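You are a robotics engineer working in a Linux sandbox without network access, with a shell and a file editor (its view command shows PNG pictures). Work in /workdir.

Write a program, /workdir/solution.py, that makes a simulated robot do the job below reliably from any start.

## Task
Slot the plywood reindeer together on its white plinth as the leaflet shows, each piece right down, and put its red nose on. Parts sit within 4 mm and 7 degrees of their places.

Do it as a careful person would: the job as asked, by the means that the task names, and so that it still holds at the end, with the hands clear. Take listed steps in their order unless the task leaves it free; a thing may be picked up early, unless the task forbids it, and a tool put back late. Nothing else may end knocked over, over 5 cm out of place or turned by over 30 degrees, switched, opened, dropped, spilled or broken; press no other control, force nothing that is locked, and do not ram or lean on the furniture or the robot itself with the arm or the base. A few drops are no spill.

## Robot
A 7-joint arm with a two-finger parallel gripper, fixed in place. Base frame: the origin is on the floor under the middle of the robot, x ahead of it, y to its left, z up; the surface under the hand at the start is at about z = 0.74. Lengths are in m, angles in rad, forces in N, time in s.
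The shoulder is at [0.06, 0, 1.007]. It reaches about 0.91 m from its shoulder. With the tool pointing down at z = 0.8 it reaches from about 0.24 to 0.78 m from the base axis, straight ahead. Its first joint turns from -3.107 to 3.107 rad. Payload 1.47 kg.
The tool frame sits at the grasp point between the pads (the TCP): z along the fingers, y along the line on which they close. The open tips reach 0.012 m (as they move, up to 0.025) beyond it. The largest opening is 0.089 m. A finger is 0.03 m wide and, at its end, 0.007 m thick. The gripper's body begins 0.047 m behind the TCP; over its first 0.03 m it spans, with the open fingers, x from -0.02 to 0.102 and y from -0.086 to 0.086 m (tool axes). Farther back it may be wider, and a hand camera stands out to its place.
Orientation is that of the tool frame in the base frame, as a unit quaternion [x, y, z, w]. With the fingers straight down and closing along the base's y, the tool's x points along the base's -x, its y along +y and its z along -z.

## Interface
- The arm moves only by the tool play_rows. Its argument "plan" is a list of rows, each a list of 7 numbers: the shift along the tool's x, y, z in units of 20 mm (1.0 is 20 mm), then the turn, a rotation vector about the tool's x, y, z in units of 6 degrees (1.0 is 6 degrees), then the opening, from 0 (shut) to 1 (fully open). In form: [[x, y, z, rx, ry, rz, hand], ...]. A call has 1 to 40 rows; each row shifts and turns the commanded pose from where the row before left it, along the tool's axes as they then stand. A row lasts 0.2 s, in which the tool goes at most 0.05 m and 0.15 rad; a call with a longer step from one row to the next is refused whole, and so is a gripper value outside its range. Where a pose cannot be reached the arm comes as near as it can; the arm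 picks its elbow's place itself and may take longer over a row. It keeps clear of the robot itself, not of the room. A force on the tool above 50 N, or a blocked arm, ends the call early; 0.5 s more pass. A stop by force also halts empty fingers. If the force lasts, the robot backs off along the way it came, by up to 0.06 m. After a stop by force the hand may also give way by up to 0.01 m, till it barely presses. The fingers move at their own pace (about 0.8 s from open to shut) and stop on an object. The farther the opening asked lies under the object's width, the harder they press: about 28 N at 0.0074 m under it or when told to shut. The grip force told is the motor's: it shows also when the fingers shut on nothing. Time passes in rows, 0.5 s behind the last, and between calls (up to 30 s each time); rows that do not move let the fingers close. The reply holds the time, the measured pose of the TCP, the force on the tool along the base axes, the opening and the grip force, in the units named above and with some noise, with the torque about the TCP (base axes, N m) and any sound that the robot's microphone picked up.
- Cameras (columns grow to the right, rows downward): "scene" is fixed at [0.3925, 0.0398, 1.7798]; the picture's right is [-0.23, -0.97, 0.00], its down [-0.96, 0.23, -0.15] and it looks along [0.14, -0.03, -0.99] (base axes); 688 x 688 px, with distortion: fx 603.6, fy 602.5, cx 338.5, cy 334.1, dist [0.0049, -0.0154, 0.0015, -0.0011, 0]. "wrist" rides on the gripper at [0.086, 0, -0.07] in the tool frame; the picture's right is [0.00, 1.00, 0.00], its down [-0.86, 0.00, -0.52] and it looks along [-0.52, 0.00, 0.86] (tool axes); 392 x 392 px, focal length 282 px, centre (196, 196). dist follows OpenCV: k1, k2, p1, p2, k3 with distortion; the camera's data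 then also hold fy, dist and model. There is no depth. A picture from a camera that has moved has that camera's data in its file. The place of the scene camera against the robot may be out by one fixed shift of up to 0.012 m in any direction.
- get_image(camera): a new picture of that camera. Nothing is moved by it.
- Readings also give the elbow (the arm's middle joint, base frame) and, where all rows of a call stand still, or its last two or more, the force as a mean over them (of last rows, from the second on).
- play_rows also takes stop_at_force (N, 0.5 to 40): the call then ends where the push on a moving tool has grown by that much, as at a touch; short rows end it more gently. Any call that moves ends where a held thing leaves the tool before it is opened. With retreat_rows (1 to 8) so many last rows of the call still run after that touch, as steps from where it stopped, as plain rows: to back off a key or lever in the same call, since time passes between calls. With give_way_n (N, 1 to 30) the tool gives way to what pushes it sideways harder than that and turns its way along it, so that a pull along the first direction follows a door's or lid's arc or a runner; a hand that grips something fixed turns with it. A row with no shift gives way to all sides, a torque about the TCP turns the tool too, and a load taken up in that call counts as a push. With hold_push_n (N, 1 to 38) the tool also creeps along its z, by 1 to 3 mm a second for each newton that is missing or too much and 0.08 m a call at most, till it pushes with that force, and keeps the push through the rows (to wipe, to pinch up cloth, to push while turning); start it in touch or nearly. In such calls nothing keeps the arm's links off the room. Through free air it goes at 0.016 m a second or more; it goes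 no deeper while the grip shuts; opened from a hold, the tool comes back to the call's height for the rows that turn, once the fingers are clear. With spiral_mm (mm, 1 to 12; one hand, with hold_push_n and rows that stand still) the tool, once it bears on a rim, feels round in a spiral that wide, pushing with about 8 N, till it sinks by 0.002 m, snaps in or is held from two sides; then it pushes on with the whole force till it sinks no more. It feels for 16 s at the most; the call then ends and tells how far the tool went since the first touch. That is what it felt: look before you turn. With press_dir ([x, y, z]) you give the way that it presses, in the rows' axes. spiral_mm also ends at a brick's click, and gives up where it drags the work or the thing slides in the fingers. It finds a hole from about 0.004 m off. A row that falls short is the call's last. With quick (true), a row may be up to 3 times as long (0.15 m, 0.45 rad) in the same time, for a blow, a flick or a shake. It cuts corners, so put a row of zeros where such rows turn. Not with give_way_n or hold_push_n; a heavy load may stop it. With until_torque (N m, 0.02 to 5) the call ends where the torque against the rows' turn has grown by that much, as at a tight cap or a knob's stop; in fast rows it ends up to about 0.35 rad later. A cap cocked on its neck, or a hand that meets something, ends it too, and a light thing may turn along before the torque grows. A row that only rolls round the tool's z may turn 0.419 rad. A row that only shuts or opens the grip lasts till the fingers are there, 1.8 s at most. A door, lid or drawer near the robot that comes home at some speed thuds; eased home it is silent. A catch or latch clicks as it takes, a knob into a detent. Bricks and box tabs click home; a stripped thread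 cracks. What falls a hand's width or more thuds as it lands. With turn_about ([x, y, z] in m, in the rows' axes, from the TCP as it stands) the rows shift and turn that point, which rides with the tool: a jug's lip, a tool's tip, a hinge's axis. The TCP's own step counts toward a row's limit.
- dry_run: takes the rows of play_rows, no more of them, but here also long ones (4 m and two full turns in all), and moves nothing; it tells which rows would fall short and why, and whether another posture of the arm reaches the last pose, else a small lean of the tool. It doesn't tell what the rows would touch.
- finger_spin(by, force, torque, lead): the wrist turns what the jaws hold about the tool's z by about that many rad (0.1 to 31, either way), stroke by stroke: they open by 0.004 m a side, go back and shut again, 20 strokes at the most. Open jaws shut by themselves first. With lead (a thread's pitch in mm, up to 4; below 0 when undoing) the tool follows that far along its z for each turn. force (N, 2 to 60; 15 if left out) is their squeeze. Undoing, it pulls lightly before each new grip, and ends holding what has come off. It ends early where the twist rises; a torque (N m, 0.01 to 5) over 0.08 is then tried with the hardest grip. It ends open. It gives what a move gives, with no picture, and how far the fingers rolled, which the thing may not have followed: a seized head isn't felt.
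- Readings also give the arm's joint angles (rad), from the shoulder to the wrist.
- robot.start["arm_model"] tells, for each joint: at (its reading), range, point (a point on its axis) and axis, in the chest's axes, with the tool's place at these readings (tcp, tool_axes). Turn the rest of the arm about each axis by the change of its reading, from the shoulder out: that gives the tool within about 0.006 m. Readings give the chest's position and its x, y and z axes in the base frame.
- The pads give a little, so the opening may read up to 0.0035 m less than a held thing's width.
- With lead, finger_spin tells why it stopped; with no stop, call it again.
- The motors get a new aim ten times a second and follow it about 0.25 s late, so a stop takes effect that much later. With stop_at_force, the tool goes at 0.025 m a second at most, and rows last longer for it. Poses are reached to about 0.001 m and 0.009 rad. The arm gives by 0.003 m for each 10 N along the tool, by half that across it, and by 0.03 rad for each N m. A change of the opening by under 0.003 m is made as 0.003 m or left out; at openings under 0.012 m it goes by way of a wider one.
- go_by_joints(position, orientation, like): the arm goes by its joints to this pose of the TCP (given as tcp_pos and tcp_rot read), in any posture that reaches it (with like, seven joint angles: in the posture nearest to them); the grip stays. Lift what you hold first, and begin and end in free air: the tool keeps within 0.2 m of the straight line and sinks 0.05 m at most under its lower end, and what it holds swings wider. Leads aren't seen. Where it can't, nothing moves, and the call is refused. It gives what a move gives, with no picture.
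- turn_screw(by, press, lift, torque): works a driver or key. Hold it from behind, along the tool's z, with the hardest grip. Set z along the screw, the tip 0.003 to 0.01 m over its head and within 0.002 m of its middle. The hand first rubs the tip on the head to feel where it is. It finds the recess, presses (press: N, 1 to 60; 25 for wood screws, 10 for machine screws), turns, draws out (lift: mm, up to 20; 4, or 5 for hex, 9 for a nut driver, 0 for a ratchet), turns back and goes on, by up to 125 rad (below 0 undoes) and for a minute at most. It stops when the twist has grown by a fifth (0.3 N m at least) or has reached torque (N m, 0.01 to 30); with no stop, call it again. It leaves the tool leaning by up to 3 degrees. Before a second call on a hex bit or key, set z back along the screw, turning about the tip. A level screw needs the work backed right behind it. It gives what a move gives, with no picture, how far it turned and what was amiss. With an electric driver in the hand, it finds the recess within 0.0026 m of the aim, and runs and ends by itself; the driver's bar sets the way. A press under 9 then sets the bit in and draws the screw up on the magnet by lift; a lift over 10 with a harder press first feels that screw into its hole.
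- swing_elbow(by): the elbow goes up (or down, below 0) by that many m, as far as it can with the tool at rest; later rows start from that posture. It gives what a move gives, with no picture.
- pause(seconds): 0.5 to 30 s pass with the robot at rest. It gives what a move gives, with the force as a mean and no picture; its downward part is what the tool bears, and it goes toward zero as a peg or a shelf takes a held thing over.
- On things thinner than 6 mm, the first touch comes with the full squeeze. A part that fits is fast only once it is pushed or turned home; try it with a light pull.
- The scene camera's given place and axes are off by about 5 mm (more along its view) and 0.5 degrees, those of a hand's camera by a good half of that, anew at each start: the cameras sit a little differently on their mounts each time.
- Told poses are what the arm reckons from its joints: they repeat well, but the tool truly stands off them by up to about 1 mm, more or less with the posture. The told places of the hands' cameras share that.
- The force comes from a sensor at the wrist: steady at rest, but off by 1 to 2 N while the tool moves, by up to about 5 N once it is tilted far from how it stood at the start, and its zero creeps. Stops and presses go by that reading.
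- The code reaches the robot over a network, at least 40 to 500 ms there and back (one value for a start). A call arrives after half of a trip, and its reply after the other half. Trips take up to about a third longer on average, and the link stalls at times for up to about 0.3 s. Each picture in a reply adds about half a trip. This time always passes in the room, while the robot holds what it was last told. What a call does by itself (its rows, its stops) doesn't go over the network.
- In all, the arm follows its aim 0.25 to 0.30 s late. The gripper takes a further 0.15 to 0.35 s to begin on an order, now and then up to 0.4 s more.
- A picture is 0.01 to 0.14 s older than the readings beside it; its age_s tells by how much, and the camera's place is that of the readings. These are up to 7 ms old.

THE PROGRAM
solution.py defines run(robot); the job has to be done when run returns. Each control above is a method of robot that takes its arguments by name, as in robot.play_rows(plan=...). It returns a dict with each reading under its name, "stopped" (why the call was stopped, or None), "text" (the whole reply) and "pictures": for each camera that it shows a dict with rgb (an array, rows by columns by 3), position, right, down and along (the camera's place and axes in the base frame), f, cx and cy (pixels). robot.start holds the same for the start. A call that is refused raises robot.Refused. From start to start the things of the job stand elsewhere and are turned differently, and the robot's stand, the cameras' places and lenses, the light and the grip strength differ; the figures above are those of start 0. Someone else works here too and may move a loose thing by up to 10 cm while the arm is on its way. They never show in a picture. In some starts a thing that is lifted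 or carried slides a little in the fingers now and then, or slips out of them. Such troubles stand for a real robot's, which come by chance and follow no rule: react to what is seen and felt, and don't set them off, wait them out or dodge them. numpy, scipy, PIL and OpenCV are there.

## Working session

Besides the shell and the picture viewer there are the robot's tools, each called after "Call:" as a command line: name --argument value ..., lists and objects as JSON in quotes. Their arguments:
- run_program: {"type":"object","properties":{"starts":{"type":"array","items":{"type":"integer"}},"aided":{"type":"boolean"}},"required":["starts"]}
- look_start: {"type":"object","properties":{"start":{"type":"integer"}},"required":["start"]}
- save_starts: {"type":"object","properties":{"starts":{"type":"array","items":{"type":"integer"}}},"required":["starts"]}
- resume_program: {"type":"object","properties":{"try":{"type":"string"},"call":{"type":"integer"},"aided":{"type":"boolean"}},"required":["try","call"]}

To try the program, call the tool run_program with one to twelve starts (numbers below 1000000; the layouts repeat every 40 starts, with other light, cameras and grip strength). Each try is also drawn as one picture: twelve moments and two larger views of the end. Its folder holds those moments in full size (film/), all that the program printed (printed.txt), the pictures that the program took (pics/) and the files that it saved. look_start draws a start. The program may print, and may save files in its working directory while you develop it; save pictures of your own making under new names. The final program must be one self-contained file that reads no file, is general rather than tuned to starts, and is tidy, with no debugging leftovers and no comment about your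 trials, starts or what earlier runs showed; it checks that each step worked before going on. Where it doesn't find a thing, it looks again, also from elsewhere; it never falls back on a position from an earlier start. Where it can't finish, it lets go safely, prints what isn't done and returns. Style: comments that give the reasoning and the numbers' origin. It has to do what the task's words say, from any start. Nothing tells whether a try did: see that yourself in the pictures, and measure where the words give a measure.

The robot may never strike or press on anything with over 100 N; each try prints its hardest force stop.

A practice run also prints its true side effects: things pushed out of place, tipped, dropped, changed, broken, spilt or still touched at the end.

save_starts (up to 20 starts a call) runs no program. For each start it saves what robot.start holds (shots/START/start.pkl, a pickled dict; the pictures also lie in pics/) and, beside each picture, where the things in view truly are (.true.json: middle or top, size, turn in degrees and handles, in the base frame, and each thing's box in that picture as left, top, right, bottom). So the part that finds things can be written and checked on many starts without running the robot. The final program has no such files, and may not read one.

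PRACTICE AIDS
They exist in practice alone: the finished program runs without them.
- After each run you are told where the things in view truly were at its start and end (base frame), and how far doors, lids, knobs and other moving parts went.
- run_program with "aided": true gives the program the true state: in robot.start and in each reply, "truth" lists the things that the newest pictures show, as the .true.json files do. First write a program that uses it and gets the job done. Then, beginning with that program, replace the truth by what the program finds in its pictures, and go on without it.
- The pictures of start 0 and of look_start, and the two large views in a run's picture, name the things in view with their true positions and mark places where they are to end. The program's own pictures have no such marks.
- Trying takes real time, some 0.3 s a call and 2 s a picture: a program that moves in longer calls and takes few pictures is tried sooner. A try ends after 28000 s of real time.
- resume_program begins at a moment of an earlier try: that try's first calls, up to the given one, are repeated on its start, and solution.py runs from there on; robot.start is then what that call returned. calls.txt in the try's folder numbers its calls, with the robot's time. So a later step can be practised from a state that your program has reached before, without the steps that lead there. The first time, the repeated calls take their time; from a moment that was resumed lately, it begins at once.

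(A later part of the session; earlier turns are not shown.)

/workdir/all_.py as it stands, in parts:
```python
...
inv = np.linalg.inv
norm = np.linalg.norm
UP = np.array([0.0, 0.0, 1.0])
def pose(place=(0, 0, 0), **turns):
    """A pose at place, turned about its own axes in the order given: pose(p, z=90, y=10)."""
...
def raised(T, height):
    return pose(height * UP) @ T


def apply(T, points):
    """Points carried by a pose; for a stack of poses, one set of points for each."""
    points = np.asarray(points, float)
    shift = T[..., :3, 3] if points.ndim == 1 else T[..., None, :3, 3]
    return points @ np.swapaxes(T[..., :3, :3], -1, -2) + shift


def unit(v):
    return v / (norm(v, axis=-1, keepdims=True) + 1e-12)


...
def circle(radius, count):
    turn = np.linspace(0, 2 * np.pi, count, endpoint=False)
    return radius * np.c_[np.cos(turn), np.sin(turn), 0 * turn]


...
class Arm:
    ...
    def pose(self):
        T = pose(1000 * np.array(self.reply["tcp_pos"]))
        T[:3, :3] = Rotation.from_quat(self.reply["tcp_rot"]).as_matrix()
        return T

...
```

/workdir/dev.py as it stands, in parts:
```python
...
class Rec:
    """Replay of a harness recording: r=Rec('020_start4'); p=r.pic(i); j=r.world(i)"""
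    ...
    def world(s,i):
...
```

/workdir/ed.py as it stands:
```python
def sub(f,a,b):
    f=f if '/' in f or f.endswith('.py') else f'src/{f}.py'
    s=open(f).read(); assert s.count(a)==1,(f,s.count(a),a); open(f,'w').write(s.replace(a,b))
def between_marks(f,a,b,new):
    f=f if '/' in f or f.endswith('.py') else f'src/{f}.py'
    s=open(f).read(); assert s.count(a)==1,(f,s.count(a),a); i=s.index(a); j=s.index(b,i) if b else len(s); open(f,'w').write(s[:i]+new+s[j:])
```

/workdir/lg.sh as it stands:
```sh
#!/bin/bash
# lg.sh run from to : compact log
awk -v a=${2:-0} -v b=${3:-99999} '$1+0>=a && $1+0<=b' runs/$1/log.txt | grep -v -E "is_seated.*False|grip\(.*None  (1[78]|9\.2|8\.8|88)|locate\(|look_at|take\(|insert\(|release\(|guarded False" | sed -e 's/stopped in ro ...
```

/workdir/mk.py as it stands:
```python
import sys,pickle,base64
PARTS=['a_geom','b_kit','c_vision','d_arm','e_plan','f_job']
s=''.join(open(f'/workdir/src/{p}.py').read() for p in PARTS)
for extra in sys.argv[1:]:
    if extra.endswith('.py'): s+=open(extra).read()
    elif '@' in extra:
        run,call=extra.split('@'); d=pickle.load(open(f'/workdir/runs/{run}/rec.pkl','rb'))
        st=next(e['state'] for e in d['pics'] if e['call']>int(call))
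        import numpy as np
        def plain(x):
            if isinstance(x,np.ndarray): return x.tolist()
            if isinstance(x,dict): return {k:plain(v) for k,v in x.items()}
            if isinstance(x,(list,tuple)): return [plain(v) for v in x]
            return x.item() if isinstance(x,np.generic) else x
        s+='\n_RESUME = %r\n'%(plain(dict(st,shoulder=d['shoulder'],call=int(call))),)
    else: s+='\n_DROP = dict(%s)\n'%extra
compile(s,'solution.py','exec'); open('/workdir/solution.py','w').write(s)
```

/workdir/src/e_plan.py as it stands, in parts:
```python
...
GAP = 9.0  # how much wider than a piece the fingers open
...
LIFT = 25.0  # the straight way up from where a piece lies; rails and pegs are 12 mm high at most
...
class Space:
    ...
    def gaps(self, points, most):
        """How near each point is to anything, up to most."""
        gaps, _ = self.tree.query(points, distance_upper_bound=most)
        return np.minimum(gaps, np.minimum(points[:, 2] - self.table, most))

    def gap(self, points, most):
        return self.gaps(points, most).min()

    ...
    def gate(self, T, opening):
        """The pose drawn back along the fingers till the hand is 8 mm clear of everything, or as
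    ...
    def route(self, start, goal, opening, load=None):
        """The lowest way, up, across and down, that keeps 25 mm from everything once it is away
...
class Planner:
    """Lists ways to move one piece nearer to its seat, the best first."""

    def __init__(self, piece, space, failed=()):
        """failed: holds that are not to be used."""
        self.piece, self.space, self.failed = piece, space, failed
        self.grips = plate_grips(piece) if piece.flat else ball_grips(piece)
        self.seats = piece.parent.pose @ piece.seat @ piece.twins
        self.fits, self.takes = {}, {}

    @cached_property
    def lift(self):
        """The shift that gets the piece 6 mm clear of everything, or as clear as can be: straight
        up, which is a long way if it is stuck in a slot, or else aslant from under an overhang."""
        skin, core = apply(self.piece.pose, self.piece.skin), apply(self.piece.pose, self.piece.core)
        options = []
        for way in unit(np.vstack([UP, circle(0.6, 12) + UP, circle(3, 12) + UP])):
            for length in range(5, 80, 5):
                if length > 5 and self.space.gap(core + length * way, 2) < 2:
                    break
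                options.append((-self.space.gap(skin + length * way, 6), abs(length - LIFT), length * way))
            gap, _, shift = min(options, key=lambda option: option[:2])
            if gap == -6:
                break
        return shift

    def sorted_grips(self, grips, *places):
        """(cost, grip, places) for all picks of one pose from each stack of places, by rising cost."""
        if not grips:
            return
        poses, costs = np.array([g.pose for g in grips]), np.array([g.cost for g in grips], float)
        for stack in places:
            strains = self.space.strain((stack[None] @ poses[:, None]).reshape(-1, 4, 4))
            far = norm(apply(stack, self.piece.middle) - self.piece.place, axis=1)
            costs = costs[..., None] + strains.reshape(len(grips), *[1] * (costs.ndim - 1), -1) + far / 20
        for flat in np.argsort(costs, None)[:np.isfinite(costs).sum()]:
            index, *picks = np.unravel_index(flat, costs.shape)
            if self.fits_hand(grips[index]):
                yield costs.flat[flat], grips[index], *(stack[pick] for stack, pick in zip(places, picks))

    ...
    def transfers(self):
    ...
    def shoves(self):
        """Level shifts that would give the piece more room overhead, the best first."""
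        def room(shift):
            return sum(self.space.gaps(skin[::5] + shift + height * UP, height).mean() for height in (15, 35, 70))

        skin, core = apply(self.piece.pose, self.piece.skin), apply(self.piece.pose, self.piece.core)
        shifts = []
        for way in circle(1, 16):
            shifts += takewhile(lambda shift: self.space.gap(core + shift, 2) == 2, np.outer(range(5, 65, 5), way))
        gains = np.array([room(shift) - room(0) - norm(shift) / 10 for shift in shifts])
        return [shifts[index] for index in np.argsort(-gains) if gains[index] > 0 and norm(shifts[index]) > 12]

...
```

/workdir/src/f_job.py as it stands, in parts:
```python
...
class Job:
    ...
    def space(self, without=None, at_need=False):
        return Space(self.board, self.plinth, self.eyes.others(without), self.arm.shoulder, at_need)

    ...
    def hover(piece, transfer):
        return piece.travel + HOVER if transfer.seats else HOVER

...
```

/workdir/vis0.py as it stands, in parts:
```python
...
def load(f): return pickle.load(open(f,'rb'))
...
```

```bash
cd /workdir && cat > br.sh <<'E'
#!/bin/bash
# br.sh run from to: brief log
./lg.sh $1 ${2:-0} ${3:-99999} ${4:-170} | grep -v -E "c[0-9]+ fit |take -> True|survey|grip\(|force on the tool changed|set_down\(|look_round|slid\[ ?-?0\.[0-9]? +-?0\.[0-9]? +-?0\.[0-9]? ?\]|is_seated" | sed -e 's/ -> None//; s/T:yaw[-0-9.]*/T/'
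E
chmod +x br.sh; ./br.sh 034_start28 | sed -n '/left the tool/,$p' | head -70
```

```text
 401.2 c235 !stopped row 18: the held thing left the tool [ 0. -0.3 -0.3]
 401.2 c235 !sound ['heard: thud']
 438.8 c260 search(nose, [#59 #60 #61 #62 #63 #64]) -> 1.00 nose: [ 614.5 -148.2 758.7] yaw104.8 tilt0.0 err[-1.5 -0.2 0.7] T tilt0
 451.4 c266 locate nose: [ 616.5 -148.1 759.8] yaw104.8 tilt0.0 err[ 0.5 -0.1 1.8] T tilt0
 476.5 c284 find_axis(nose, [#67 #68 #69 #70 #71 #72]) nose: [ 615.8 -148.7 758.6] yaw-48.4 tilt98.7 err[-0.2 -0.7 0.6] T tilt0
 509.3 c300 guarded True off [-0.1 -0.2 0.9] [-0.2 -0.1 0.2]
 521.2 c309 locate nose: [ 399.9 -288.4 751.8] yaw-88.4 tilt40.0 err[-1.1 1.6 1.8] T tilt56
 548.0 c327 find_axis(nose, [#79 #80 #81 #82 #83 #84]) nose: [ 400.3 -288.9 752.1] yaw0.0 tilt0.0 err[-0.7 1.1 2.1] T tilt56
 577.1 c344 guarded True off [ 0.3 -0.9 9.8] [-0.2 -0.8 1.3]
 582.3 c348 guarded True off [ 0.9 -0.7 10.3] [-0.3 -0.7 1.5]
 587.4 c352 guarded True off [-0.3 -1. 9.3] [-0.2 -0.6 1.5]
 592.9 c356 guarded True off [-0.7 -0.3 9.4] [-0.3 -0.9 0.8]
 598.0 c360 guarded True off [ 0.6 -0.8 9.1] [-0.1 -1. 1.6]
 603.2 c364 guarded True off [ 0.7 -0.9 8.6] [-0.3 -0.8 1. ]
 604.9 c365 insert RAISED Setback('the nose does not go into its slot')
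 604.9 c365 put_aside(nose)
 666.9 c407 locate nose: [400.5 310.5 752. ] yaw75.0 tilt0.3 err[-1.5 -0.5 2. ] T tilt56
 696.3 c426 find_axis(nose, [#105 #106 #107 #108 #109 #110]) nose: [401.1 311.1 751.7] yaw-11.5 tilt48.1 err[-0.9 0.1 1.7] T tilt56
 737.0 c451 locate nose: [399.4 311.1 751. ] yaw-73.4 tilt5.1 err[0.4 0.1 2. ] T tilt0
 767.0 c470 find_axis(nose, [#117 #118 #119 #120 #121 #122]) nose: [399.3 311.2 751. ] yaw0.0 tilt0.0 err[0.3 0.2 2. ] T tilt0
 811.8 c497 locate nose: [ 582.8 -111.9 935.4] yaw-135.0 tilt0.0 err[-0.2 1.1 1.4] T tilt0
 811.8 c497 inspect()
 828.3 c506 inspect -> True (1.1s) 
 828.3 c506 finish()
 834.9 c509 END cpu 45
```

```bash
cd /workdir && ./br.sh 034_start33 | sed -n '/left the tool/,$p' | head -50; echo; ./br.sh 034_start26 | grep -E "track|guarded|feel|RAISED" | head -20
```

```text
 421.1 c236 !stopped row 8: the held thing left the tool [0.1 0. 0. ]
 459.5 c261 search(nose, [#59 #60 #61 #62 #63 #64]) -> 1.00 nose: [ 588. -130.1 762.4] yaw147.9 tilt0.0 err[-1. -0.1 3.4] T tilt128
 472.2 c267 locate nose: [ 589. -129.5 761.5] yaw147.9 tilt0.0 err[0. 0.5 2.5] T tilt128
 499.2 c285 find_axis(nose, [#67 #68 #69 #70 #71 #72]) nose: [ 588.3 -129.1 759.8] yaw104.8 tilt127.7 err[-0.7 0.9 0.8] T tilt128
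 516.9 c298 !stopped row 10: the held thing left the tool [ 0.9 -0.4 0.2]
 553.5 c323 search(nose, [#76 #77 #78 #79 #80 #81]) -> 1.00 nose: [ 691.6 -305. 760.6] yaw-26.0 tilt0.0 err[-0.4 -1. 1.6] T tilt56
 566.7 c329 locate nose: [ 692.9 -304.6 760.2] yaw-26.0 tilt0.0 err[ 0.9 -0.6 1.2] T tilt56
 591.4 c347 find_axis(nose, [#84 #85 #86 #87 #88 #89]) nose: [ 692.2 -304.3 759.8] yaw12.1 tilt50.8 err[ 0.2 -0.3 0.8] T tilt56
 610.0 c360 !stopped row 17: the held thing left the tool [0.7 0. 0.2]
 650.8 c385 search(nose, [#93 #94 #95 #96 #97 #98]) -> 1.00 nose: [ 445.7 -336.6 751.7] yaw-142.0 tilt0.0 err[-0.3 -0.6 1.7] T tilt88
 663.6 c391 locate nose: [ 446.8 -336.6 751.4] yaw-142.0 tilt0.0 err[ 0.8 -0.6 1.4] T tilt88
 692.7 c410 find_axis(nose, [#101 #102 #103 #104 #105 #106]) nose: [ 445.9 -336. 750.4] yaw42.5 tilt83.6 err[-0.1 -0. 0.4] T tilt88
 732.3 c435 locate nose: [ 402.3 -286.6 751. ] yaw-103.3 tilt30.1 err[ 0.3 -0.6 1. ] T tilt56
 762.8 c454 find_axis(nose, [#113 #114 #115 #116 #117 #118]) nose: [ 402.2 -286.3 750.8] yaw-3.2 tilt55.0 err[ 0.2 -0.3 0.8] T tilt56
 804.6 c479 locate nose: [ 404. -292.1 750.3] yaw72.7 tilt11.3 err[-0. -0.1 1.3] T tilt0
 833.8 c498 find_axis(nose, [#125 #126 #127 #128 #129 #130]) nose: [ 404.1 -292. 750.3] yaw0.0 tilt0.0 err[0.1 0. 1.3] T tilt0
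 872.7 c524 locate nose: [ 581.4 -112.4 934.4] yaw-60.2 tilt0.0 err[0.4 0.6 0.4] T tilt0
 872.7 c524 inspect()
 889.4 c533 inspect -> True (1.2s) 
 889.4 c533 finish()
 896.2 c536 END cpu 50

 75.3 c44 track(front legs) -> #11 slid[0.1 0.1 4.5] [ 0. -0.1 -0.1] front legs*: [631. 16.3 829.7] yaw0.3 tilt0.3 err[0. 0.3 0.7] T tilt0
 79.2 c46 guarded True off [-0.1 0.6 5. ] [-0.1 0.2 0.2]
 239.8 c137 guarded True off [0.7 0.7 1.7] [ 0.2 -0.3 0.3]
```

```bash
cd /workdir && python3 mk.py "body=1,stop='body'" harness.py
```

```text
(no output)
```

Call:
run_program --starts '[16,25,27,30,20,32]' --aided true

```text
start 16: the program ran to its end; ended at 400 s after 232 calls; force stops 0; side effects: none; picture: runs/035_start16/film.png
truly, at the start (base frame, m): pair of reindeer legs middle [0.567, 0.235, 0.8], turned -90.0 degrees; pair of reindeer legs middle [0.567, 0.175, 0.8], turned -90.0 degrees; reindeer body middle [0.697, 0.162, 0.812], turned -90.0 degrees; reindeer saddle middle [0.567, -0.345, 0.772], turned -90.0 degrees; reindeer ears middle [0.567, -0.41, 0.764], turned -90.0 degrees; reindeer antlers middle [0.567, -0.28, 0.794], turned -90.0 degrees; reindeer nose middle [0.687, -0.315, 0.766], turned -90.0 degrees
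truly, at the end (base frame, m): pair of reindeer legs middle [0.581, -0.045, 0.814], turned -90.0 degrees; pair of reindeer legs middle [0.582, -0.135, 0.814], turned -90.0 degrees; reindeer body middle [0.582, -0.113, 0.884], turned -90.0 degrees; reindeer saddle middle [0.567, -0.345, 0.772], turned -90.0 degrees; reindeer ears middle [0.567, -0.41, 0.764], turned -90.0 degrees; reindeer antlers middle [0.567, -0.28, 0.794], turned -90.0 degrees; reindeer nose middle [0.687, -0.315, 0.766], turned -90.0 degrees; reindeer plinth middle [0.581, -0.09, 0.762], turned -90.0 degrees; reindeer work board middle [0.637, -0.09, 0.752], turned -90.0 degrees; reindeer leaflet middle [0.899, -0.096, 0.873], turned -91.0 degrees
Setback: forced drop of body at 0.92
Setback: there is no room to take the body
Setback: there is no room to take the body
Not done. Not in place: saddle, ears, antlers, nose

start 25: the program ran to its end; ended at 365 s after 193 calls; force stops 0; side effects: none; picture: runs/035_start25/film.png
truly, at the start (base frame, m): pair of reindeer legs middle [0.567, 0.435, 0.8], turned -90.0 degrees; pair of reindeer legs middle [0.567, 0.375, 0.8], turned -90.0 degrees; reindeer body middle [0.697, 0.362, 0.812], turned -90.0 degrees; reindeer saddle middle [0.567, -0.145, 0.772], turned -90.0 degrees; reindeer ears middle [0.567, -0.21, 0.764], turned -90.0 degrees; reindeer antlers middle [0.567, -0.08, 0.794], turned -90.0 degrees; reindeer nose middle [0.687, -0.115, 0.766], turned -90.0 degrees; reindeer plinth middle [0.582, 0.11, 0.762], turned -90.0 degrees; reindeer work board middle [0.637, 0.11, 0.752], turned -90.0 degrees
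truly, at the end (base frame, m): pair of reindeer legs middle [0.581, 0.064, 0.814], turned -90.0 degrees; pair of reindeer legs middle [0.581, 0.154, 0.814], turned -90.0 degrees; reindeer body middle [0.58, 0.086, 0.884], turned -90.0 degrees; reindeer saddle middle [0.567, -0.145, 0.772], turned -90.0 degrees; reindeer ears middle [0.567, -0.21, 0.764], turned -90.0 degrees; reindeer antlers middle [0.567, -0.08, 0.794], turned -90.0 degrees; reindeer plinth middle [0.581, 0.109, 0.762], turned -90.0 degrees; reindeer work board middle [0.637, 0.11, 0.752], turned -90.0 degrees; reindeer leaflet middle [0.892, 0.11, 0.873], turned -90.0 degrees
Setback: forced drop of body at 0.25
Not done. Not in place: saddle, ears, antlers, nose

start 27: the program ran to its end; ended at 395 s after 196 calls; force stops 0; side effects: none; picture: runs/035_start27/film.png
truly, at the start (base frame, m): pair of reindeer legs middle [0.617, 0.335, 0.8], turned -90.0 degrees; pair of reindeer legs middle [0.617, 0.275, 0.8], turned -90.0 degrees; reindeer body middle [0.747, 0.262, 0.812], turned -90.0 degrees; reindeer saddle middle [0.617, -0.245, 0.772], turned -90.0 degrees; reindeer ears middle [0.617, -0.31, 0.764], turned -90.0 degrees; reindeer antlers middle [0.617, -0.18, 0.794], turned -90.0 degrees; reindeer nose middle [0.737, -0.215, 0.766], turned -90.0 degrees; reindeer plinth middle [0.632, 0.01, 0.762], turned -90.0 degrees; reindeer work board middle [0.687, 0.01, 0.752], turned -90.0 degrees
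truly, at the end (base frame, m): pair of reindeer legs middle [0.632, 0.055, 0.814], turned -90.0 degrees; pair of reindeer legs middle [0.633, -0.035, 0.814], turned -90.0 degrees; reindeer body middle [0.633, -0.013, 0.884], turned -90.0 degrees; reindeer saddle middle [0.617, -0.245, 0.772], turned -90.0 degrees; reindeer ears middle [0.617, -0.31, 0.764], turned -90.0 degrees; reindeer antlers middle [0.617, -0.18, 0.794], turned -90.0 degrees; reindeer nose middle [0.737, -0.215, 0.766], turned -90.0 degrees; reindeer plinth middle [0.632, 0.01, 0.762], turned -90.0 degrees; reindeer work board middle [0.687, 0.01, 0.752], turned -90.0 degrees
Setback: forced drop of body at 0.24
Not done. Not in place: saddle, ears, antlers, nose

start 30: the program ran to its end; ended at 267 s after 168 calls; force stops 0; side effects: none; picture: runs/035_start30/film.png
truly, at the start (base frame, m): pair of reindeer legs middle [0.567, 0.335, 0.8], turned -90.0 degrees; pair of reindeer legs middle [0.567, 0.275, 0.8], turned -90.0 degrees; reindeer body middle [0.697, 0.262, 0.812], turned -90.0 degrees; reindeer saddle middle [0.567, -0.245, 0.772], turned -90.0 degrees; reindeer ears middle [0.567, -0.31, 0.764], turned -90.0 degrees; reindeer antlers middle [0.567, -0.18, 0.794], turned -90.0 degrees; reindeer nose middle [0.687, -0.215, 0.766], turned -90.0 degrees
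truly, at the end (base frame, m): pair of reindeer legs middle [0.583, 0.055, 0.814], turned -90.0 degrees; pair of reindeer legs middle [0.582, -0.035, 0.814], turned -90.0 degrees; reindeer body middle [0.582, -0.013, 0.884], turned -91.0 degrees; reindeer saddle middle [0.567, -0.245, 0.772], turned -90.0 degrees; reindeer ears middle [0.567, -0.31, 0.764], turned -90.0 degrees; reindeer antlers middle [0.567, -0.18, 0.794], turned -90.0 degrees; reindeer nose middle [0.687, -0.215, 0.766], turned -90.0 degrees; reindeer plinth middle [0.582, 0.01, 0.762], turned -90.0 degrees; reindeer work board middle [0.637, 0.01, 0.752], turned -90.0 degrees; reindeer leaflet middle [0.892, 0.01, 0.873], turned -90.0 degrees
Setback: forced drop of body at 0.47
Not done. Not in place: saddle, ears, antlers, nose

start 20: the program ran to its end; ended at 341 s after 168 calls; force stops 0; side effects: none; picture: runs/035_start20/film.png
truly, at the start (base frame, m): pair of reindeer legs middle [0.617, 0.385, 0.8], turned -90.0 degrees; pair of reindeer legs middle [0.617, 0.325, 0.8], turned -90.0 degrees; reindeer body middle [0.747, 0.312, 0.812], turned -90.0 degrees; reindeer saddle middle [0.617, -0.195, 0.772], turned -90.0 degrees; reindeer ears middle [0.617, -0.26, 0.764], turned -90.0 degrees; reindeer antlers middle [0.617, -0.13, 0.794], turned -90.0 degrees; reindeer nose middle [0.737, -0.165, 0.766], turned -90.0 degrees
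truly, at the end (base frame, m): pair of reindeer legs middle [0.631, 0.105, 0.814], turned -90.0 degrees; pair of reindeer legs middle [0.631, 0.015, 0.814], turned -90.0 degrees; reindeer body middle [0.631, 0.037, 0.884], turned -90.0 degrees; reindeer saddle middle [0.617, -0.195, 0.772], turned -90.0 degrees; reindeer ears middle [0.617, -0.26, 0.764], turned -90.0 degrees; reindeer antlers middle [0.617, -0.13, 0.794], turned -90.0 degrees; reindeer plinth middle [0.632, 0.06, 0.762], turned -90.0 degrees; reindeer work board middle [0.687, 0.06, 0.752], turned -90.0 degrees
Setback: forced drop of body at 0.01
Not done. Not in place: saddle, ears, antlers, nose

start 32: the program ran to its end; ended at 268 s after 169 calls; force stops 0; side effects: none; picture: runs/035_start32/film.png
truly, at the start (base frame, m): pair of reindeer legs middle [0.567, 0.335, 0.8], turned -90.0 degrees; pair of reindeer legs middle [0.567, 0.275, 0.8], turned -90.0 degrees; reindeer body middle [0.697, 0.262, 0.812], turned -90.0 degrees; reindeer saddle middle [0.567, -0.245, 0.772], turned -90.0 degrees; reindeer ears middle [0.567, -0.31, 0.764], turned -90.0 degrees; reindeer antlers middle [0.567, -0.18, 0.794], turned -90.0 degrees; reindeer nose middle [0.687, -0.215, 0.766], turned -90.0 degrees; reindeer plinth middle [0.582, 0.01, 0.762], turned -90.0 degrees
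truly, at the end (base frame, m): pair of reindeer legs middle [0.582, 0.055, 0.814], turned -90.0 degrees; pair of reindeer legs middle [0.582, -0.035, 0.814], turned -90.0 degrees; reindeer body middle [0.582, -0.012, 0.884], turned -90.0 degrees; reindeer saddle middle [0.567, -0.245, 0.772], turned -90.0 degrees; reindeer ears middle [0.567, -0.31, 0.764], turned -90.0 degrees; reindeer antlers middle [0.567, -0.18, 0.794], turned -90.0 degrees; reindeer plinth middle [0.582, 0.01, 0.762], turned -90.0 degrees; reindeer work board middle [0.637, 0.01, 0.752], turned -90.0 degrees; reindeer leaflet middle [0.892, 0.01, 0.873], turned -90.0 degrees
Setback: forced drop of body at 0.90
Not done. Not in place: saddle, ears, antlers, nose
```

```bash
cd /workdir && ./br.sh 035_start16 | sed -n '/FORCED/,$p' | head -40; grep -E "choose\(body" runs/035_start16/log.txt | sed -e 's/  */ /g'; ./br.sh 035_start25 | sed -n '/FORCED/,$p' | head -20; python3 - <<'E'
import pickle
d=pickle.load(open('/workdir/runs/035_start16/rec.pkl','rb')); print([(i,e['call']) for i,e in enumerate(d['pics'])][22:])
E
```

```text
 181.7 c108 FORCED DROP body 0.92 [581.6 -92.5 952.7] spin99 lean0
 214.2 c133 search(body, [#27 #28 #29 #30 #31 #32]) -> 0.91 (2.0s) body: [580.8 -99.9 902. ] yaw-89.9 tilt9.2 err[-1.2 -1.9 1. ] T tilt9
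 226.1 c139 locate body: [582. -98.9 902.5] yaw-90.0 tilt9.0 err[-0. -0.9 1.5] T tilt9
 226.1 c139 choose(body) (9.4s) 
 226.1 c139 choose(body) (9.9s) 
 226.1 c139 push(body, planner)
 247.5 c140 push RAISED Setback('there is no room to take the body')
 289.8 c171 locate body: [582.2 -99.2 902.5] yaw-89.9 tilt9.1 err[ 0.2 -1.2 1.5] T tilt9
 289.8 c171 choose(body) (9.4s) 
 289.8 c171 choose(body) (9.8s) 
 289.8 c171 push(body, planner)
 311.2 c172 push RAISED Setback('there is no room to take the body')
 353.6 c203 locate body: [582. -98.9 902.4] yaw-89.9 tilt9.0 err[-0. -0.9 1.4] T tilt9
 392.9 c229 locate body: [ 582.1 -113.5 885.6] yaw-89.7 tilt0.1 err[ 0.1 -0.5 1.6] T tilt0
 392.9 c229 finish()
 399.8 c232 END cpu 60
 151.5 c94 choose(body) -> <SEAT grip(w9 c0 tip[ 2. 0. 21.] z[ 0. 0. -10.]) to [582.1 -92.7 867.5] spin99 lean0> 
 226.1 c139 choose(body) -> None (9.4s) 
 226.1 c139 choose(body) -> None (9.9s) 
 289.8 c171 choose(body) -> None (9.4s) 
 289.8 c171 choose(body) -> None (9.8s) 
 353.6 c204 choose(body) -> <SEAT grip(w9 c0 tip[ 2. 0. 21.] z[ 0. 0. -10.]) to [581.6 -89. 869.4] spin98 lean1> 
 208.6 c108 FORCED DROP body 0.25 [ 679.1 309.5 1003.8] spin65 lean20
 246.2 c133 search(body, [#27 #28 #29 #30 #31 #32]) -> 0.97 (2.5s) body: [613.2 272.2 774.8] yaw-40.3 tilt73.7 err[-1.8 -1.8 0.8] T tilt74
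 259.4 c139 locate body: [614.5 272.5 775.5] yaw-40.3 tilt73.6 err[-0.5 -1.5 1.5] T tilt74
 309.4 c164 locate body: [400.6 409.2 804.1] yaw-135.4 tilt0.1 err[-0.4 -0.8 1.1] T tilt0
 342.2 c181 guarded True off [-0.5 1. 1.7] [-0.4 -0.2 0.9]
 358.6 c190 locate body: [580.5 85.6 885.1] yaw-90.0 tilt0.1 err[ 0.5 -0.4 1.1] T tilt0
 358.6 c190 finish()
 364.5 c193 END cpu 22
[(22, 90), (23, 93), (24, 99), (25, 103), (26, 105), (27, 116), (28, 119), (29, 122), (30, 125), (31, 128), (32, 131), (33, 136), (34, 139), (35, 148), (36, 151), (37, 154), (38, 157), (39, 160), (40, 163), (41, 168), (42, 171), (43, 180), (44, 183), (45, 186), (46, 189), (47, 192), (48, 195), (49, 200), (50, 203), (51, 208), (52, 212), (53, 214), (54, 218), (55, 226), (56, 229)]
```

```bash
cd /workdir && cat > t32.py <<'E'
from dev import *
r=Rec('035_start16')
for i in (35,43,51):
    j=r.world(i); p=j.by['body']; pl=Planner(p,j.space(p)); S=pl.space
    skin,core=apply(p.pose,p.skin),apply(p.pose,p.core)
    print(i,pl.lift,[round(S.gap(core+h*UP,5),1) for h in range(0,60,5)],[round(S.gap(skin+h*UP,6),1) for h in range(0,60,5)])
    tr=next(pl.transfers(),None); print(tr and (tr.seats,tr.grip.width))
    if tr:
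        grip=tr.grip; start=p.pose@grip.pose; lifted,end=pose(pl.lift)@start,tr.target@grip.pose; space=j.space()
        print(bool(space.route(j.arm.pose,space.gate(start,grip.width+GAP),grip.width+GAP)), bool(S.route(lifted,raised(end,j.hover(p,tr)),grip.width,apply(inv(grip.pose),p.skin))))
E
python3 t32.py
```

```text
35 [1.29 2.23 4.29] [np.float64(1.0), np.float64(1.2), np.float64(1.5), np.float64(2.9), np.float64(3.0), np.float64(3.4), np.float64(3.9), np.float64(5.0), np.float64(5.0), np.float64(5.0), np.float64(5.0), np.float64(5.0)] [np.float64(0.3), np.float64(0.2), np.float64(0.3), np.float64(0.3), np.float64(0.7), np.float64(0.8), np.float64(1.2), np.float64(1.5), np.float64(4.1), np.float64(6.0), np.float64(6.0), np.float64(6.0)]
(True, 9.0)
True False
43 [-1.29  2.23  4.29] [np.float64(0.5), np.float64(0.7), np.float64(1.4), np.float64(3.4), np.float64(3.8), np.float64(4.1), np.float64(4.6), np.float64(5.0), np.float64(5.0), np.float64(5.0), np.float64(5.0), np.float64(5.0)] [np.float64(0.5), np.float64(0.6), np.float64(0.1), np.float64(0.3), np.float64(0.6), np.float64(0.7), np.float64(0.9), np.float64(2.2), np.float64(4.6), np.float64(6.0), np.float64(6.0), np.float64(6.0)]
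(True, 9.0)
True False
51 [ 0.  0. 45.] [np.float64(1.0), np.float64(1.5), np.float64(2.2), np.float64(3.3), np.float64(3.7), np.float64(4.2), np.float64(4.8), np.float64(5.0), np.float64(5.0), np.float64(5.0), np.float64(5.0), np.float64(5.0)] [np.float64(0.2), np.float64(0.1), np.float64(0.2), np.float64(0.3), np.float64(0.2), np.float64(0.3), np.float64(1.0), np.float64(1.7), np.float64(3.8), np.float64(6.0), np.float64(6.0), np.float64(6.0)]
(True, 9.0)
True True
```

```bash
cd /workdir && cat > t32.py <<'E'
from dev import *
for run,i,n in (('035_start16',35,'body'),('035_start16',43,'body'),('035_start16',51,'body'),('035_start25',35,'body'),('035_start32',35,'body'),('035_start30',35,'body'),('035_start27',35,'body'),('030_start1',-1,'ears'),('032_start20',42,'saddle'),('032_start15',19,'front legs')):
    r=Rec(run)
    if i<0: i=next(k for k,e in enumerate(r.pics) if e['call']>390)
    j=r.world(i); p=j.by[n]; pl=Planner(p,j.space(p)); S=pl.space
    skin,core=apply(p.pose,p.skin),apply(p.pose,p.core)
    print(run,i,pl.lift,[int((S.gaps(core+h*UP,2)<2).sum()) for h in range(0,60,5)],[float(round(S.gap(skin+h*UP,6),1)) for h in range(0,60,5)])
E
python3 t32.py
```

```text
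035_start16 35 [1.29 2.23 4.29] [14, 8, 4, 0, 0, 0, 0, 0, 0, 0, 0, 0] [0.3, 0.2, 0.3, 0.3, 0.7, 0.8, 1.2, 1.5, 4.1, 6.0, 6.0, 6.0]
035_start16 43 [-1.29  2.23  4.29] [12, 3, 3, 0, 0, 0, 0, 0, 0, 0, 0, 0] [0.5, 0.6, 0.1, 0.3, 0.6, 0.7, 0.9, 2.2, 4.6, 6.0, 6.0, 6.0]
035_start16 51 [ 0.  0. 45.] [7, 2, 0, 0, 0, 0, 0, 0, 0, 0, 0, 0] [0.2, 0.1, 0.2, 0.3, 0.2, 0.3, 1.0, 1.7, 3.8, 6.0, 6.0, 6.0]
035_start25 35 [ 0.  0. 25.] [0, 0, 0, 0, 0, 0, 0, 0, 0, 0, 0, 0] [1.1, 5.2, 6.0, 6.0, 6.0, 6.0, 6.0, 6.0, 6.0, 6.0, 6.0, 6.0]
035_start32 35 [ 0.  0. 30.] [0, 0, 0, 0, 0, 0, 0, 0, 0, 0, 0, 0] [0.7, 0.7, 0.2, 0.4, 0.9, 2.7, 6.0, 6.0, 6.0, 6.0, 6.0, 6.0]
035_start30 35 [ 0.  0. 25.] [0, 0, 0, 0, 0, 0, 0, 0, 0, 0, 0, 0] [0.3, 5.0, 6.0, 6.0, 6.0, 6.0, 6.0, 6.0, 6.0, 6.0, 6.0, 6.0]Traceback (most recent call last):
  File "/workdir/t32.py", line 6, in <module>
    skin,core=apply(p.pose,p.skin),apply(p.pose,p.core)
              ~~~~~^^^^^^^^^^^^^^^
  File "/workdir/all_.py", line 52, in apply
    shift = T[..., :3, 3] if points.ndim == 1 else T[..., None, :3, 3]
                                                   ~^^^^^^^^^^^^^^^^^^
TypeError: 'NoneType' object is not subscriptable
```

```bash
cd /workdir && python3 - <<'E'
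from ed import *
between_marks('e_plan','''    @cached_property
    def lift(self):''','    def sorted_grips(','''    def slides(self, way, most):
        """Shifts along way, 5 mm apart, as far as the piece goes without running into anything.
        One that is stuck in a slot seems a little sunk in from the first; that may not get worse."""
        def sunk(shift):
            return (self.space.gaps(core + shift, 2) < 2).sum()

        core = apply(self.piece.pose, self.piece.core)
        limit = 1.5 * sunk(0)
        return [5 * way, *takewhile(lambda shift: sunk(shift) <= limit, np.outer(range(10, most + 1, 5), way))]

    @cached_property
    def lift(self):
        """The shift that gets the piece 6 mm clear of everything, or as clear as can be: straight
        up, which is a long way if it is stuck in a slot, or else aslant from under an overhang."""
        skin, options = apply(self.piece.pose, self.piece.skin), []
        for way in unit(np.vstack([UP, circle(0.6, 12) + UP, circle(3, 12) + UP])):
            options += [(self.space.gap(skin + shift, 6), -abs(norm(shift) - LIFT), shift) for shift in self.slides(way, 75)]
            gap, _, shift = max(options, key=lambda option: option[:2])
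            if gap == 6:
                break
        return shift

''')
between_marks('e_plan','''        skin, core = apply(self.piece.pose, self.piece.skin), apply(self.piece.pose, self.piece.core)
        shifts = []''','''        gains = np.array(''','''        skin = apply(self.piece.pose, self.piece.skin)
        shifts = [shift for way in circle(1, 16) for shift in self.slides(way, 60)[2:]]
''')
sub('e_plan',' if gains[index] > 0 and norm(shifts[index]) > 12]',' if gains[index] > 0]')
sub('t32.py',"('035_start27',35,'body'),","")
E
python3 t32.py | cut -c1-100
```

```text
035_start16 35 [ 0.  0. 45.] [14, 8, 4, 0, 0, 0, 0, 0, 0, 0, 0, 0] [0.3, 0.2, 0.3, 0.3, 0.7, 0.8, 1.
035_start16 43 [ 0.  0. 45.] [12, 3, 3, 0, 0, 0, 0, 0, 0, 0, 0, 0] [0.5, 0.6, 0.1, 0.3, 0.6, 0.7, 0.
035_start16 51 [ 0.  0. 45.] [7, 2, 0, 0, 0, 0, 0, 0, 0, 0, 0, 0] [0.2, 0.1, 0.2, 0.3, 0.2, 0.3, 1.0
035_start25 35 [ 0.  0. 25.] [0, 0, 0, 0, 0, 0, 0, 0, 0, 0, 0, 0] [1.1, 5.2, 6.0, 6.0, 6.0, 6.0, 6.0
035_start32 35 [ 0.  0. 30.] [0, 0, 0, 0, 0, 0, 0, 0, 0, 0, 0, 0] [0.7, 0.7, 0.2, 0.4, 0.9, 2.7, 6.0
035_start30 35 [ 0.  0. 25.] [0, 0, 0, 0, 0, 0, 0, 0, 0, 0, 0, 0] [0.3, 5.0, 6.0, 6.0, 6.0, 6.0, 6.0Traceback (most recent call last):
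  File "/workdir/t32.py", line 6, in <module>
    skin,core=apply(p.pose,p.skin),apply(p.pose,p.core)
              ~~~~~^^^^^^^^^^^^^^^
  File "/workdir/all_.py", line 52, in apply
    shift = T[..., :3, 3] if points.ndim == 1 else T[..., None, :3, 3]
                                                   ~^^^^^^^^^^^^^^^^^^
TypeError: 'NoneType' object is not subscriptable
```

```bash
cd /workdir && python3 - <<'E'
from ed import *
sub('e_plan','limit = 1.5 * sunk(0)\n','limit = 1.5 * sunk(0) + 1\n')
E
python3 mk.py "all=0.3,saddle=0.6,ears=0.6,antlers=0.6,nose=0.5" harness.py
```

```text
(no output)
```

Call:
run_program --starts '[16,25,27,30,23,32,34,29]' --aided true

```text
start 16: the program ran to its end; ended at 891 s after 548 calls; force stops 0; side effects: none; picture: runs/036_start16/film.png
truly, at the start (base frame, m): pair of reindeer legs middle [0.567, 0.235, 0.8], turned -90.0 degrees; pair of reindeer legs middle [0.567, 0.175, 0.8], turned -90.0 degrees; reindeer body middle [0.697, 0.162, 0.812], turned -90.0 degrees; reindeer saddle middle [0.567, -0.345, 0.772], turned -90.0 degrees; reindeer ears middle [0.567, -0.41, 0.764], turned -90.0 degrees; reindeer antlers middle [0.567, -0.28, 0.794], turned -90.0 degrees; reindeer nose middle [0.687, -0.315, 0.766], turned -90.0 degrees
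truly, at the end (base frame, m): pair of reindeer legs middle [0.581, -0.045, 0.814], turned -90.0 degrees; pair of reindeer legs middle [0.581, -0.135, 0.814], turned -90.0 degrees; reindeer body middle [0.581, -0.113, 0.884], turned -90.0 degrees; reindeer saddle middle [0.581, -0.083, 0.865], turned -90.0 degrees; reindeer ears middle [0.582, -0.151, 0.94], turned -90.0 degrees; reindeer antlers middle [0.582, -0.175, 0.967], turned -90.0 degrees; reindeer nose middle [0.582, -0.213, 0.934], turned 9.0 degrees; reindeer plinth middle [0.582, -0.09, 0.762], turned -90.0 degrees; reindeer work board middle [0.637, -0.09, 0.752], turned -90.0 degrees; reindeer leaflet middle [0.899, -0.096, 0.873], turned -91.0 degrees
Setback: forced drop of front legs at 1.00
Setback: forced drop of body at 0.47
Setback: forced drop of saddle at 0.55
Setback: forced drop of nose at 0.36
The reindeer is finished.

start 25: the program ran to its end; ended at 951 s after 504 calls; force stops 0; side effects: none; picture: runs/036_start25/film.png
truly, at the start (base frame, m): pair of reindeer legs middle [0.567, 0.435, 0.8], turned -90.0 degrees; pair of reindeer legs middle [0.567, 0.375, 0.8], turned -90.0 degrees; reindeer body middle [0.697, 0.362, 0.812], turned -90.0 degrees; reindeer saddle middle [0.567, -0.145, 0.772], turned -90.0 degrees; reindeer ears middle [0.567, -0.21, 0.764], turned -90.0 degrees; reindeer antlers middle [0.567, -0.08, 0.794], turned -90.0 degrees; reindeer nose middle [0.687, -0.115, 0.766], turned -90.0 degrees; reindeer plinth middle [0.582, 0.11, 0.762], turned -90.0 degrees; reindeer work board middle [0.637, 0.11, 0.752], turned -90.0 degrees
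truly, at the end (base frame, m): pair of reindeer legs middle [0.581, 0.065, 0.814], turned 90.0 degrees; pair of reindeer legs middle [0.581, 0.155, 0.814], turned -90.0 degrees; reindeer body middle [0.581, 0.087, 0.884], turned -90.0 degrees; reindeer saddle middle [0.581, 0.118, 0.865], turned 90.0 degrees; reindeer ears middle [0.581, 0.049, 0.94], turned -90.0 degrees; reindeer antlers middle [0.581, 0.026, 0.967], turned 90.0 degrees; reindeer nose middle [0.58, -0.013, 0.934], turned -162.0 degrees; reindeer plinth middle [0.581, 0.11, 0.762], turned -90.0 degrees; reindeer work board middle [0.637, 0.11, 0.752], turned -90.0 degrees; reindeer leaflet middle [0.892, 0.11, 0.873], turned -90.0 degrees
Setback: forced drop of front legs at 0.56
Setback: forced drop of hind legs at 0.18
Setback: forced drop of saddle at 0.68
Setback: forced drop of antlers at 0.37
Setback: the antlers was not found
The reindeer is finished.

start 27: the program ran to its end; ended at 1124 s after 575 calls; force stops 0; side effects: none; picture: runs/036_start27/film.png
truly, at the start (base frame, m): pair of reindeer legs middle [0.617, 0.335, 0.8], turned -90.0 degrees; pair of reindeer legs middle [0.617, 0.275, 0.8], turned -90.0 degrees; reindeer body middle [0.747, 0.262, 0.812], turned -90.0 degrees; reindeer saddle middle [0.617, -0.245, 0.772], turned -90.0 degrees; reindeer ears middle [0.617, -0.31, 0.764], turned -90.0 degrees; reindeer antlers middle [0.617, -0.18, 0.794], turned -90.0 degrees; reindeer nose middle [0.737, -0.215, 0.766], turned -90.0 degrees; reindeer plinth middle [0.632, 0.01, 0.762], turned -90.0 degrees; reindeer work board middle [0.687, 0.01, 0.752], turned -90.0 degrees
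truly, at the end (base frame, m): pair of reindeer legs middle [0.632, 0.055, 0.814], turned -90.0 degrees; pair of reindeer legs middle [0.632, -0.035, 0.814], turned -90.0 degrees; reindeer body middle [0.632, -0.013, 0.884], turned -90.0 degrees; reindeer saddle middle [0.632, 0.018, 0.865], turned 91.0 degrees; reindeer ears middle [0.632, -0.05, 0.94], turned -90.0 degrees; reindeer antlers middle [0.499, -0.199, 0.749], turned -9.0 degrees; reindeer nose middle [0.737, -0.215, 0.766], turned -90.0 degrees; reindeer plinth middle [0.633, 0.01, 0.762], turned -90.0 degrees; reindeer work board middle [0.687, 0.01, 0.752], turned -90.0 degrees
Setback: the front legs does not go into its slot
Setback: forced drop of body at 0.00
Setback: forced drop of saddle at 0.32
Setback: the piece slipped out of the fingers
Setback: forced drop of antlers at 0.95
Setback: the antlers was not found
Setback: the antlers was not found
Setback: the antlers was not found
Setback: the antlers was not found
Setback: the antlers was not found
Not done. Not in place: antlers, nose

start 30: the program ran to its end; ended at 966 s after 605 calls; force stops 0; side effects: none; picture: runs/036_start30/film.png
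truly, at the start (base frame, m): pair of reindeer legs middle [0.567, 0.335, 0.8], turned -90.0 degrees; pair of reindeer legs middle [0.567, 0.275, 0.8], turned -90.0 degrees; reindeer body middle [0.697, 0.262, 0.812], turned -90.0 degrees; reindeer saddle middle [0.567, -0.245, 0.772], turned -90.0 degrees; reindeer ears middle [0.567, -0.31, 0.764], turned -90.0 degrees; reindeer antlers middle [0.567, -0.18, 0.794], turned -90.0 degrees; reindeer nose middle [0.687, -0.215, 0.766], turned -90.0 degrees
truly, at the end (base frame, m): pair of reindeer legs middle [0.582, 0.055, 0.814], turned -90.0 degrees; pair of reindeer legs middle [0.582, -0.035, 0.814], turned -90.0 degrees; reindeer body middle [0.582, -0.013, 0.884], turned -90.0 degrees; reindeer saddle middle [0.582, 0.018, 0.865], turned -90.0 degrees; reindeer ears middle [0.583, -0.05, 0.94], turned -90.0 degrees; reindeer antlers middle [0.583, -0.074, 0.967], turned -90.0 degrees; reindeer nose middle [0.583, -0.113, 0.934], turned -149.0 degrees; reindeer plinth middle [0.582, 0.01, 0.762], turned -90.0 degrees; reindeer work board middle [0.637, 0.01, 0.752], turned -90.0 degrees; reindeer leaflet middle [0.892, 0.01, 0.873], turned -90.0 degrees
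Setback: forced drop of body at 0.63
Setback: forced drop of saddle at 0.75
Setback: the piece slipped out of the fingers
Setback: the saddle was not found
Setback: the saddle was not found
Setback: the saddle was not found
Setback: the saddle was not found
Setback: forced drop of ears at 0.31
The reindeer is finished.

start 23: the program ran to its end; ended at 742 s after 423 calls; force stops 0; side effects: none; picture: runs/036_start23/film.png
truly, at the start (base frame, m): pair of reindeer legs middle [0.617, 0.335, 0.8], turned -90.0 degrees; pair of reindeer legs middle [0.617, 0.275, 0.8], turned -90.0 degrees; reindeer body middle [0.747, 0.262, 0.812], turned -90.0 degrees; reindeer saddle middle [0.617, -0.245, 0.772], turned -90.0 degrees; reindeer ears middle [0.617, -0.31, 0.764], turned -90.0 degrees; reindeer antlers middle [0.617, -0.18, 0.794], turned -90.0 degrees; reindeer nose middle [0.737, -0.215, 0.766], turned -90.0 degrees
truly, at the end (base frame, m): pair of reindeer legs middle [0.632, 0.055, 0.814], turned -89.0 degrees; pair of reindeer legs middle [0.633, -0.035, 0.814], turned -89.0 degrees; reindeer body middle [0.633, -0.012, 0.884], turned -89.0 degrees; reindeer saddle middle [0.632, 0.018, 0.865], turned 90.0 degrees; reindeer ears middle [0.633, -0.049, 0.94], turned 90.0 degrees; reindeer antlers middle [0.634, -0.074, 0.967], turned -89.0 degrees; reindeer nose middle [0.634, -0.113, 0.934], turned -151.0 degrees; reindeer plinth middle [0.633, 0.01, 0.762], turned -90.0 degrees; reindeer work board middle [0.687, 0.01, 0.752], turned -90.0 degrees
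Setback: forced drop of saddle at 0.82
Setback: the piece slipped out of the fingers
Setback: forced drop of ears at 0.35
The reindeer is finished.

start 32: the program ran to its end; ended at 810 s after 499 calls; force stops 0; side effects: none; picture: runs/036_start32/film.png
truly, at the start (base frame, m): pair of reindeer legs middle [0.567, 0.335, 0.8], turned -90.0 degrees; pair of reindeer legs middle [0.567, 0.275, 0.8], turned -90.0 degrees; reindeer body middle [0.697, 0.262, 0.812], turned -90.0 degrees; reindeer saddle middle [0.567, -0.245, 0.772], turned -90.0 degrees; reindeer ears middle [0.567, -0.31, 0.764], turned -90.0 degrees; reindeer antlers middle [0.567, -0.18, 0.794], turned -90.0 degrees; reindeer nose middle [0.687, -0.215, 0.766], turned -90.0 degrees; reindeer plinth middle [0.582, 0.01, 0.762], turned -90.0 degrees
truly, at the end (base frame, m): pair of reindeer legs middle [0.583, 0.055, 0.814], turned -90.0 degrees; pair of reindeer legs middle [0.583, -0.036, 0.814], turned -90.0 degrees; reindeer body middle [0.583, -0.013, 0.884], turned -90.0 degrees; reindeer saddle middle [0.583, 0.017, 0.865], turned -90.0 degrees; reindeer ears middle [0.583, -0.05, 0.94], turned 90.0 degrees; reindeer antlers middle [0.584, -0.075, 0.967], turned -90.0 degrees; reindeer nose middle [0.584, -0.113, 0.934], turned -159.0 degrees; reindeer plinth middle [0.583, 0.01, 0.762], turned -90.0 degrees; reindeer work board middle [0.637, 0.01, 0.752], turned -90.0 degrees; reindeer leaflet middle [0.892, 0.01, 0.873], turned -90.0 degrees
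Setback: forced drop of hind legs at 0.14
Setback: forced drop of saddle at 0.00
Setback: forced drop of ears at 0.61
Setback: the fingers met something on their way in
Setback: the fingers closed to 0 mm, not 11
The reindeer is finished.

start 34: the program ran to its end; ended at 1259 s after 955 calls; force stops 0; side effects: none; picture: runs/036_start34/film.png
truly, at the start (base frame, m): pair of reindeer legs middle [0.567, 0.335, 0.8], turned -90.0 degrees; pair of reindeer legs middle [0.567, 0.275, 0.8], turned -90.0 degrees; reindeer body middle [0.697, 0.262, 0.812], turned -90.0 degrees; reindeer saddle middle [0.567, -0.245, 0.772], turned -90.0 degrees; reindeer ears middle [0.567, -0.31, 0.764], turned -90.0 degrees; reindeer antlers middle [0.567, -0.18, 0.794], turned -90.0 degrees; reindeer nose middle [0.687, -0.215, 0.766], turned -90.0 degrees; reindeer plinth middle [0.582, 0.01, 0.762], turned -90.0 degrees; reindeer work board middle [0.637, 0.01, 0.752], turned -90.0 degrees
truly, at the end (base frame, m): pair of reindeer legs middle [0.582, 0.055, 0.814], turned -90.0 degrees; pair of reindeer legs middle [0.582, -0.035, 0.814], turned -90.0 degrees; reindeer body middle [0.582, -0.013, 0.884], turned -90.0 degrees; reindeer saddle middle [0.582, 0.018, 0.865], turned -90.0 degrees; reindeer ears middle [0.582, -0.05, 0.94], turned -90.0 degrees; reindeer antlers middle [0.582, -0.075, 0.967], turned -90.0 degrees; reindeer nose middle [0.397, -0.285, 0.749], turned -52.0 degrees; reindeer plinth middle [0.582, 0.01, 0.762], turned -90.0 degrees; reindeer work board middle [0.637, 0.01, 0.752], turned -90.0 degrees
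Setback: forced drop of saddle at 0.84
Setback: forced drop of ears at 0.09
Setback: forced drop of antlers at 0.38
Setback: forced drop of nose at 0.24
Setback: the arm fell short of its goal
Setback: the arm fell short of its goal
Setback: the arm fell short of its goal
Setback: the arm fell short of its goal
Setback: the arm fell short of its goal
Setback: the arm fell short of its goal
Not done. Not in place: nose

start 29: the program ran to its end; ended at 350 s after 206 calls; force stops 0; side effects: deer saddle is still touched; picture: runs/036_start29/film.png
truly, at the start (base frame, m): pair of reindeer legs middle [0.617, 0.335, 0.8], turned -90.0 degrees; pair of reindeer legs middle [0.617, 0.275, 0.8], turned -90.0 degrees; reindeer body middle [0.747, 0.262, 0.812], turned -90.0 degrees; reindeer saddle middle [0.617, -0.245, 0.772], turned -90.0 degrees; reindeer ears middle [0.617, -0.31, 0.764], turned -90.0 degrees; reindeer antlers middle [0.617, -0.18, 0.794], turned -90.0 degrees; reindeer nose middle [0.737, -0.215, 0.766], turned -90.0 degrees; reindeer plinth middle [0.632, 0.01, 0.762], turned -90.0 degrees; reindeer work board middle [0.687, 0.01, 0.752], turned -90.0 degrees
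truly, at the end (base frame, m): pair of reindeer legs middle [0.633, -0.038, 0.814], turned -89.0 degrees; pair of reindeer legs middle [0.632, 0.052, 0.814], turned -89.0 degrees; reindeer body middle [0.633, -0.017, 0.884], turned -89.0 degrees; reindeer saddle middle [0.539, 0.0, 1.061], turned -90.0 degrees; reindeer ears middle [0.617, -0.31, 0.764], turned -90.0 degrees; reindeer antlers middle [0.617, -0.18, 0.794], turned -90.0 degrees; reindeer nose middle [0.737, -0.215, 0.766], turned -90.0 degrees; reindeer plinth middle [0.632, 0.009, 0.762], turned -89.0 degrees; reindeer work board middle [0.687, 0.01, 0.752], turned -90.0 degrees
Setback: forced drop of saddle at 0.77
Setback: there is no room to set the saddle down
Setback: there is no room to set the saddle down
Setback: there is no room to set the saddle down
Setback: there is no room to set the saddle down
Setback: there is no room to set the saddle down
Setback: there is no room to set the saddle down
Not done. Not in place: saddle, ears, antlers, nose
```

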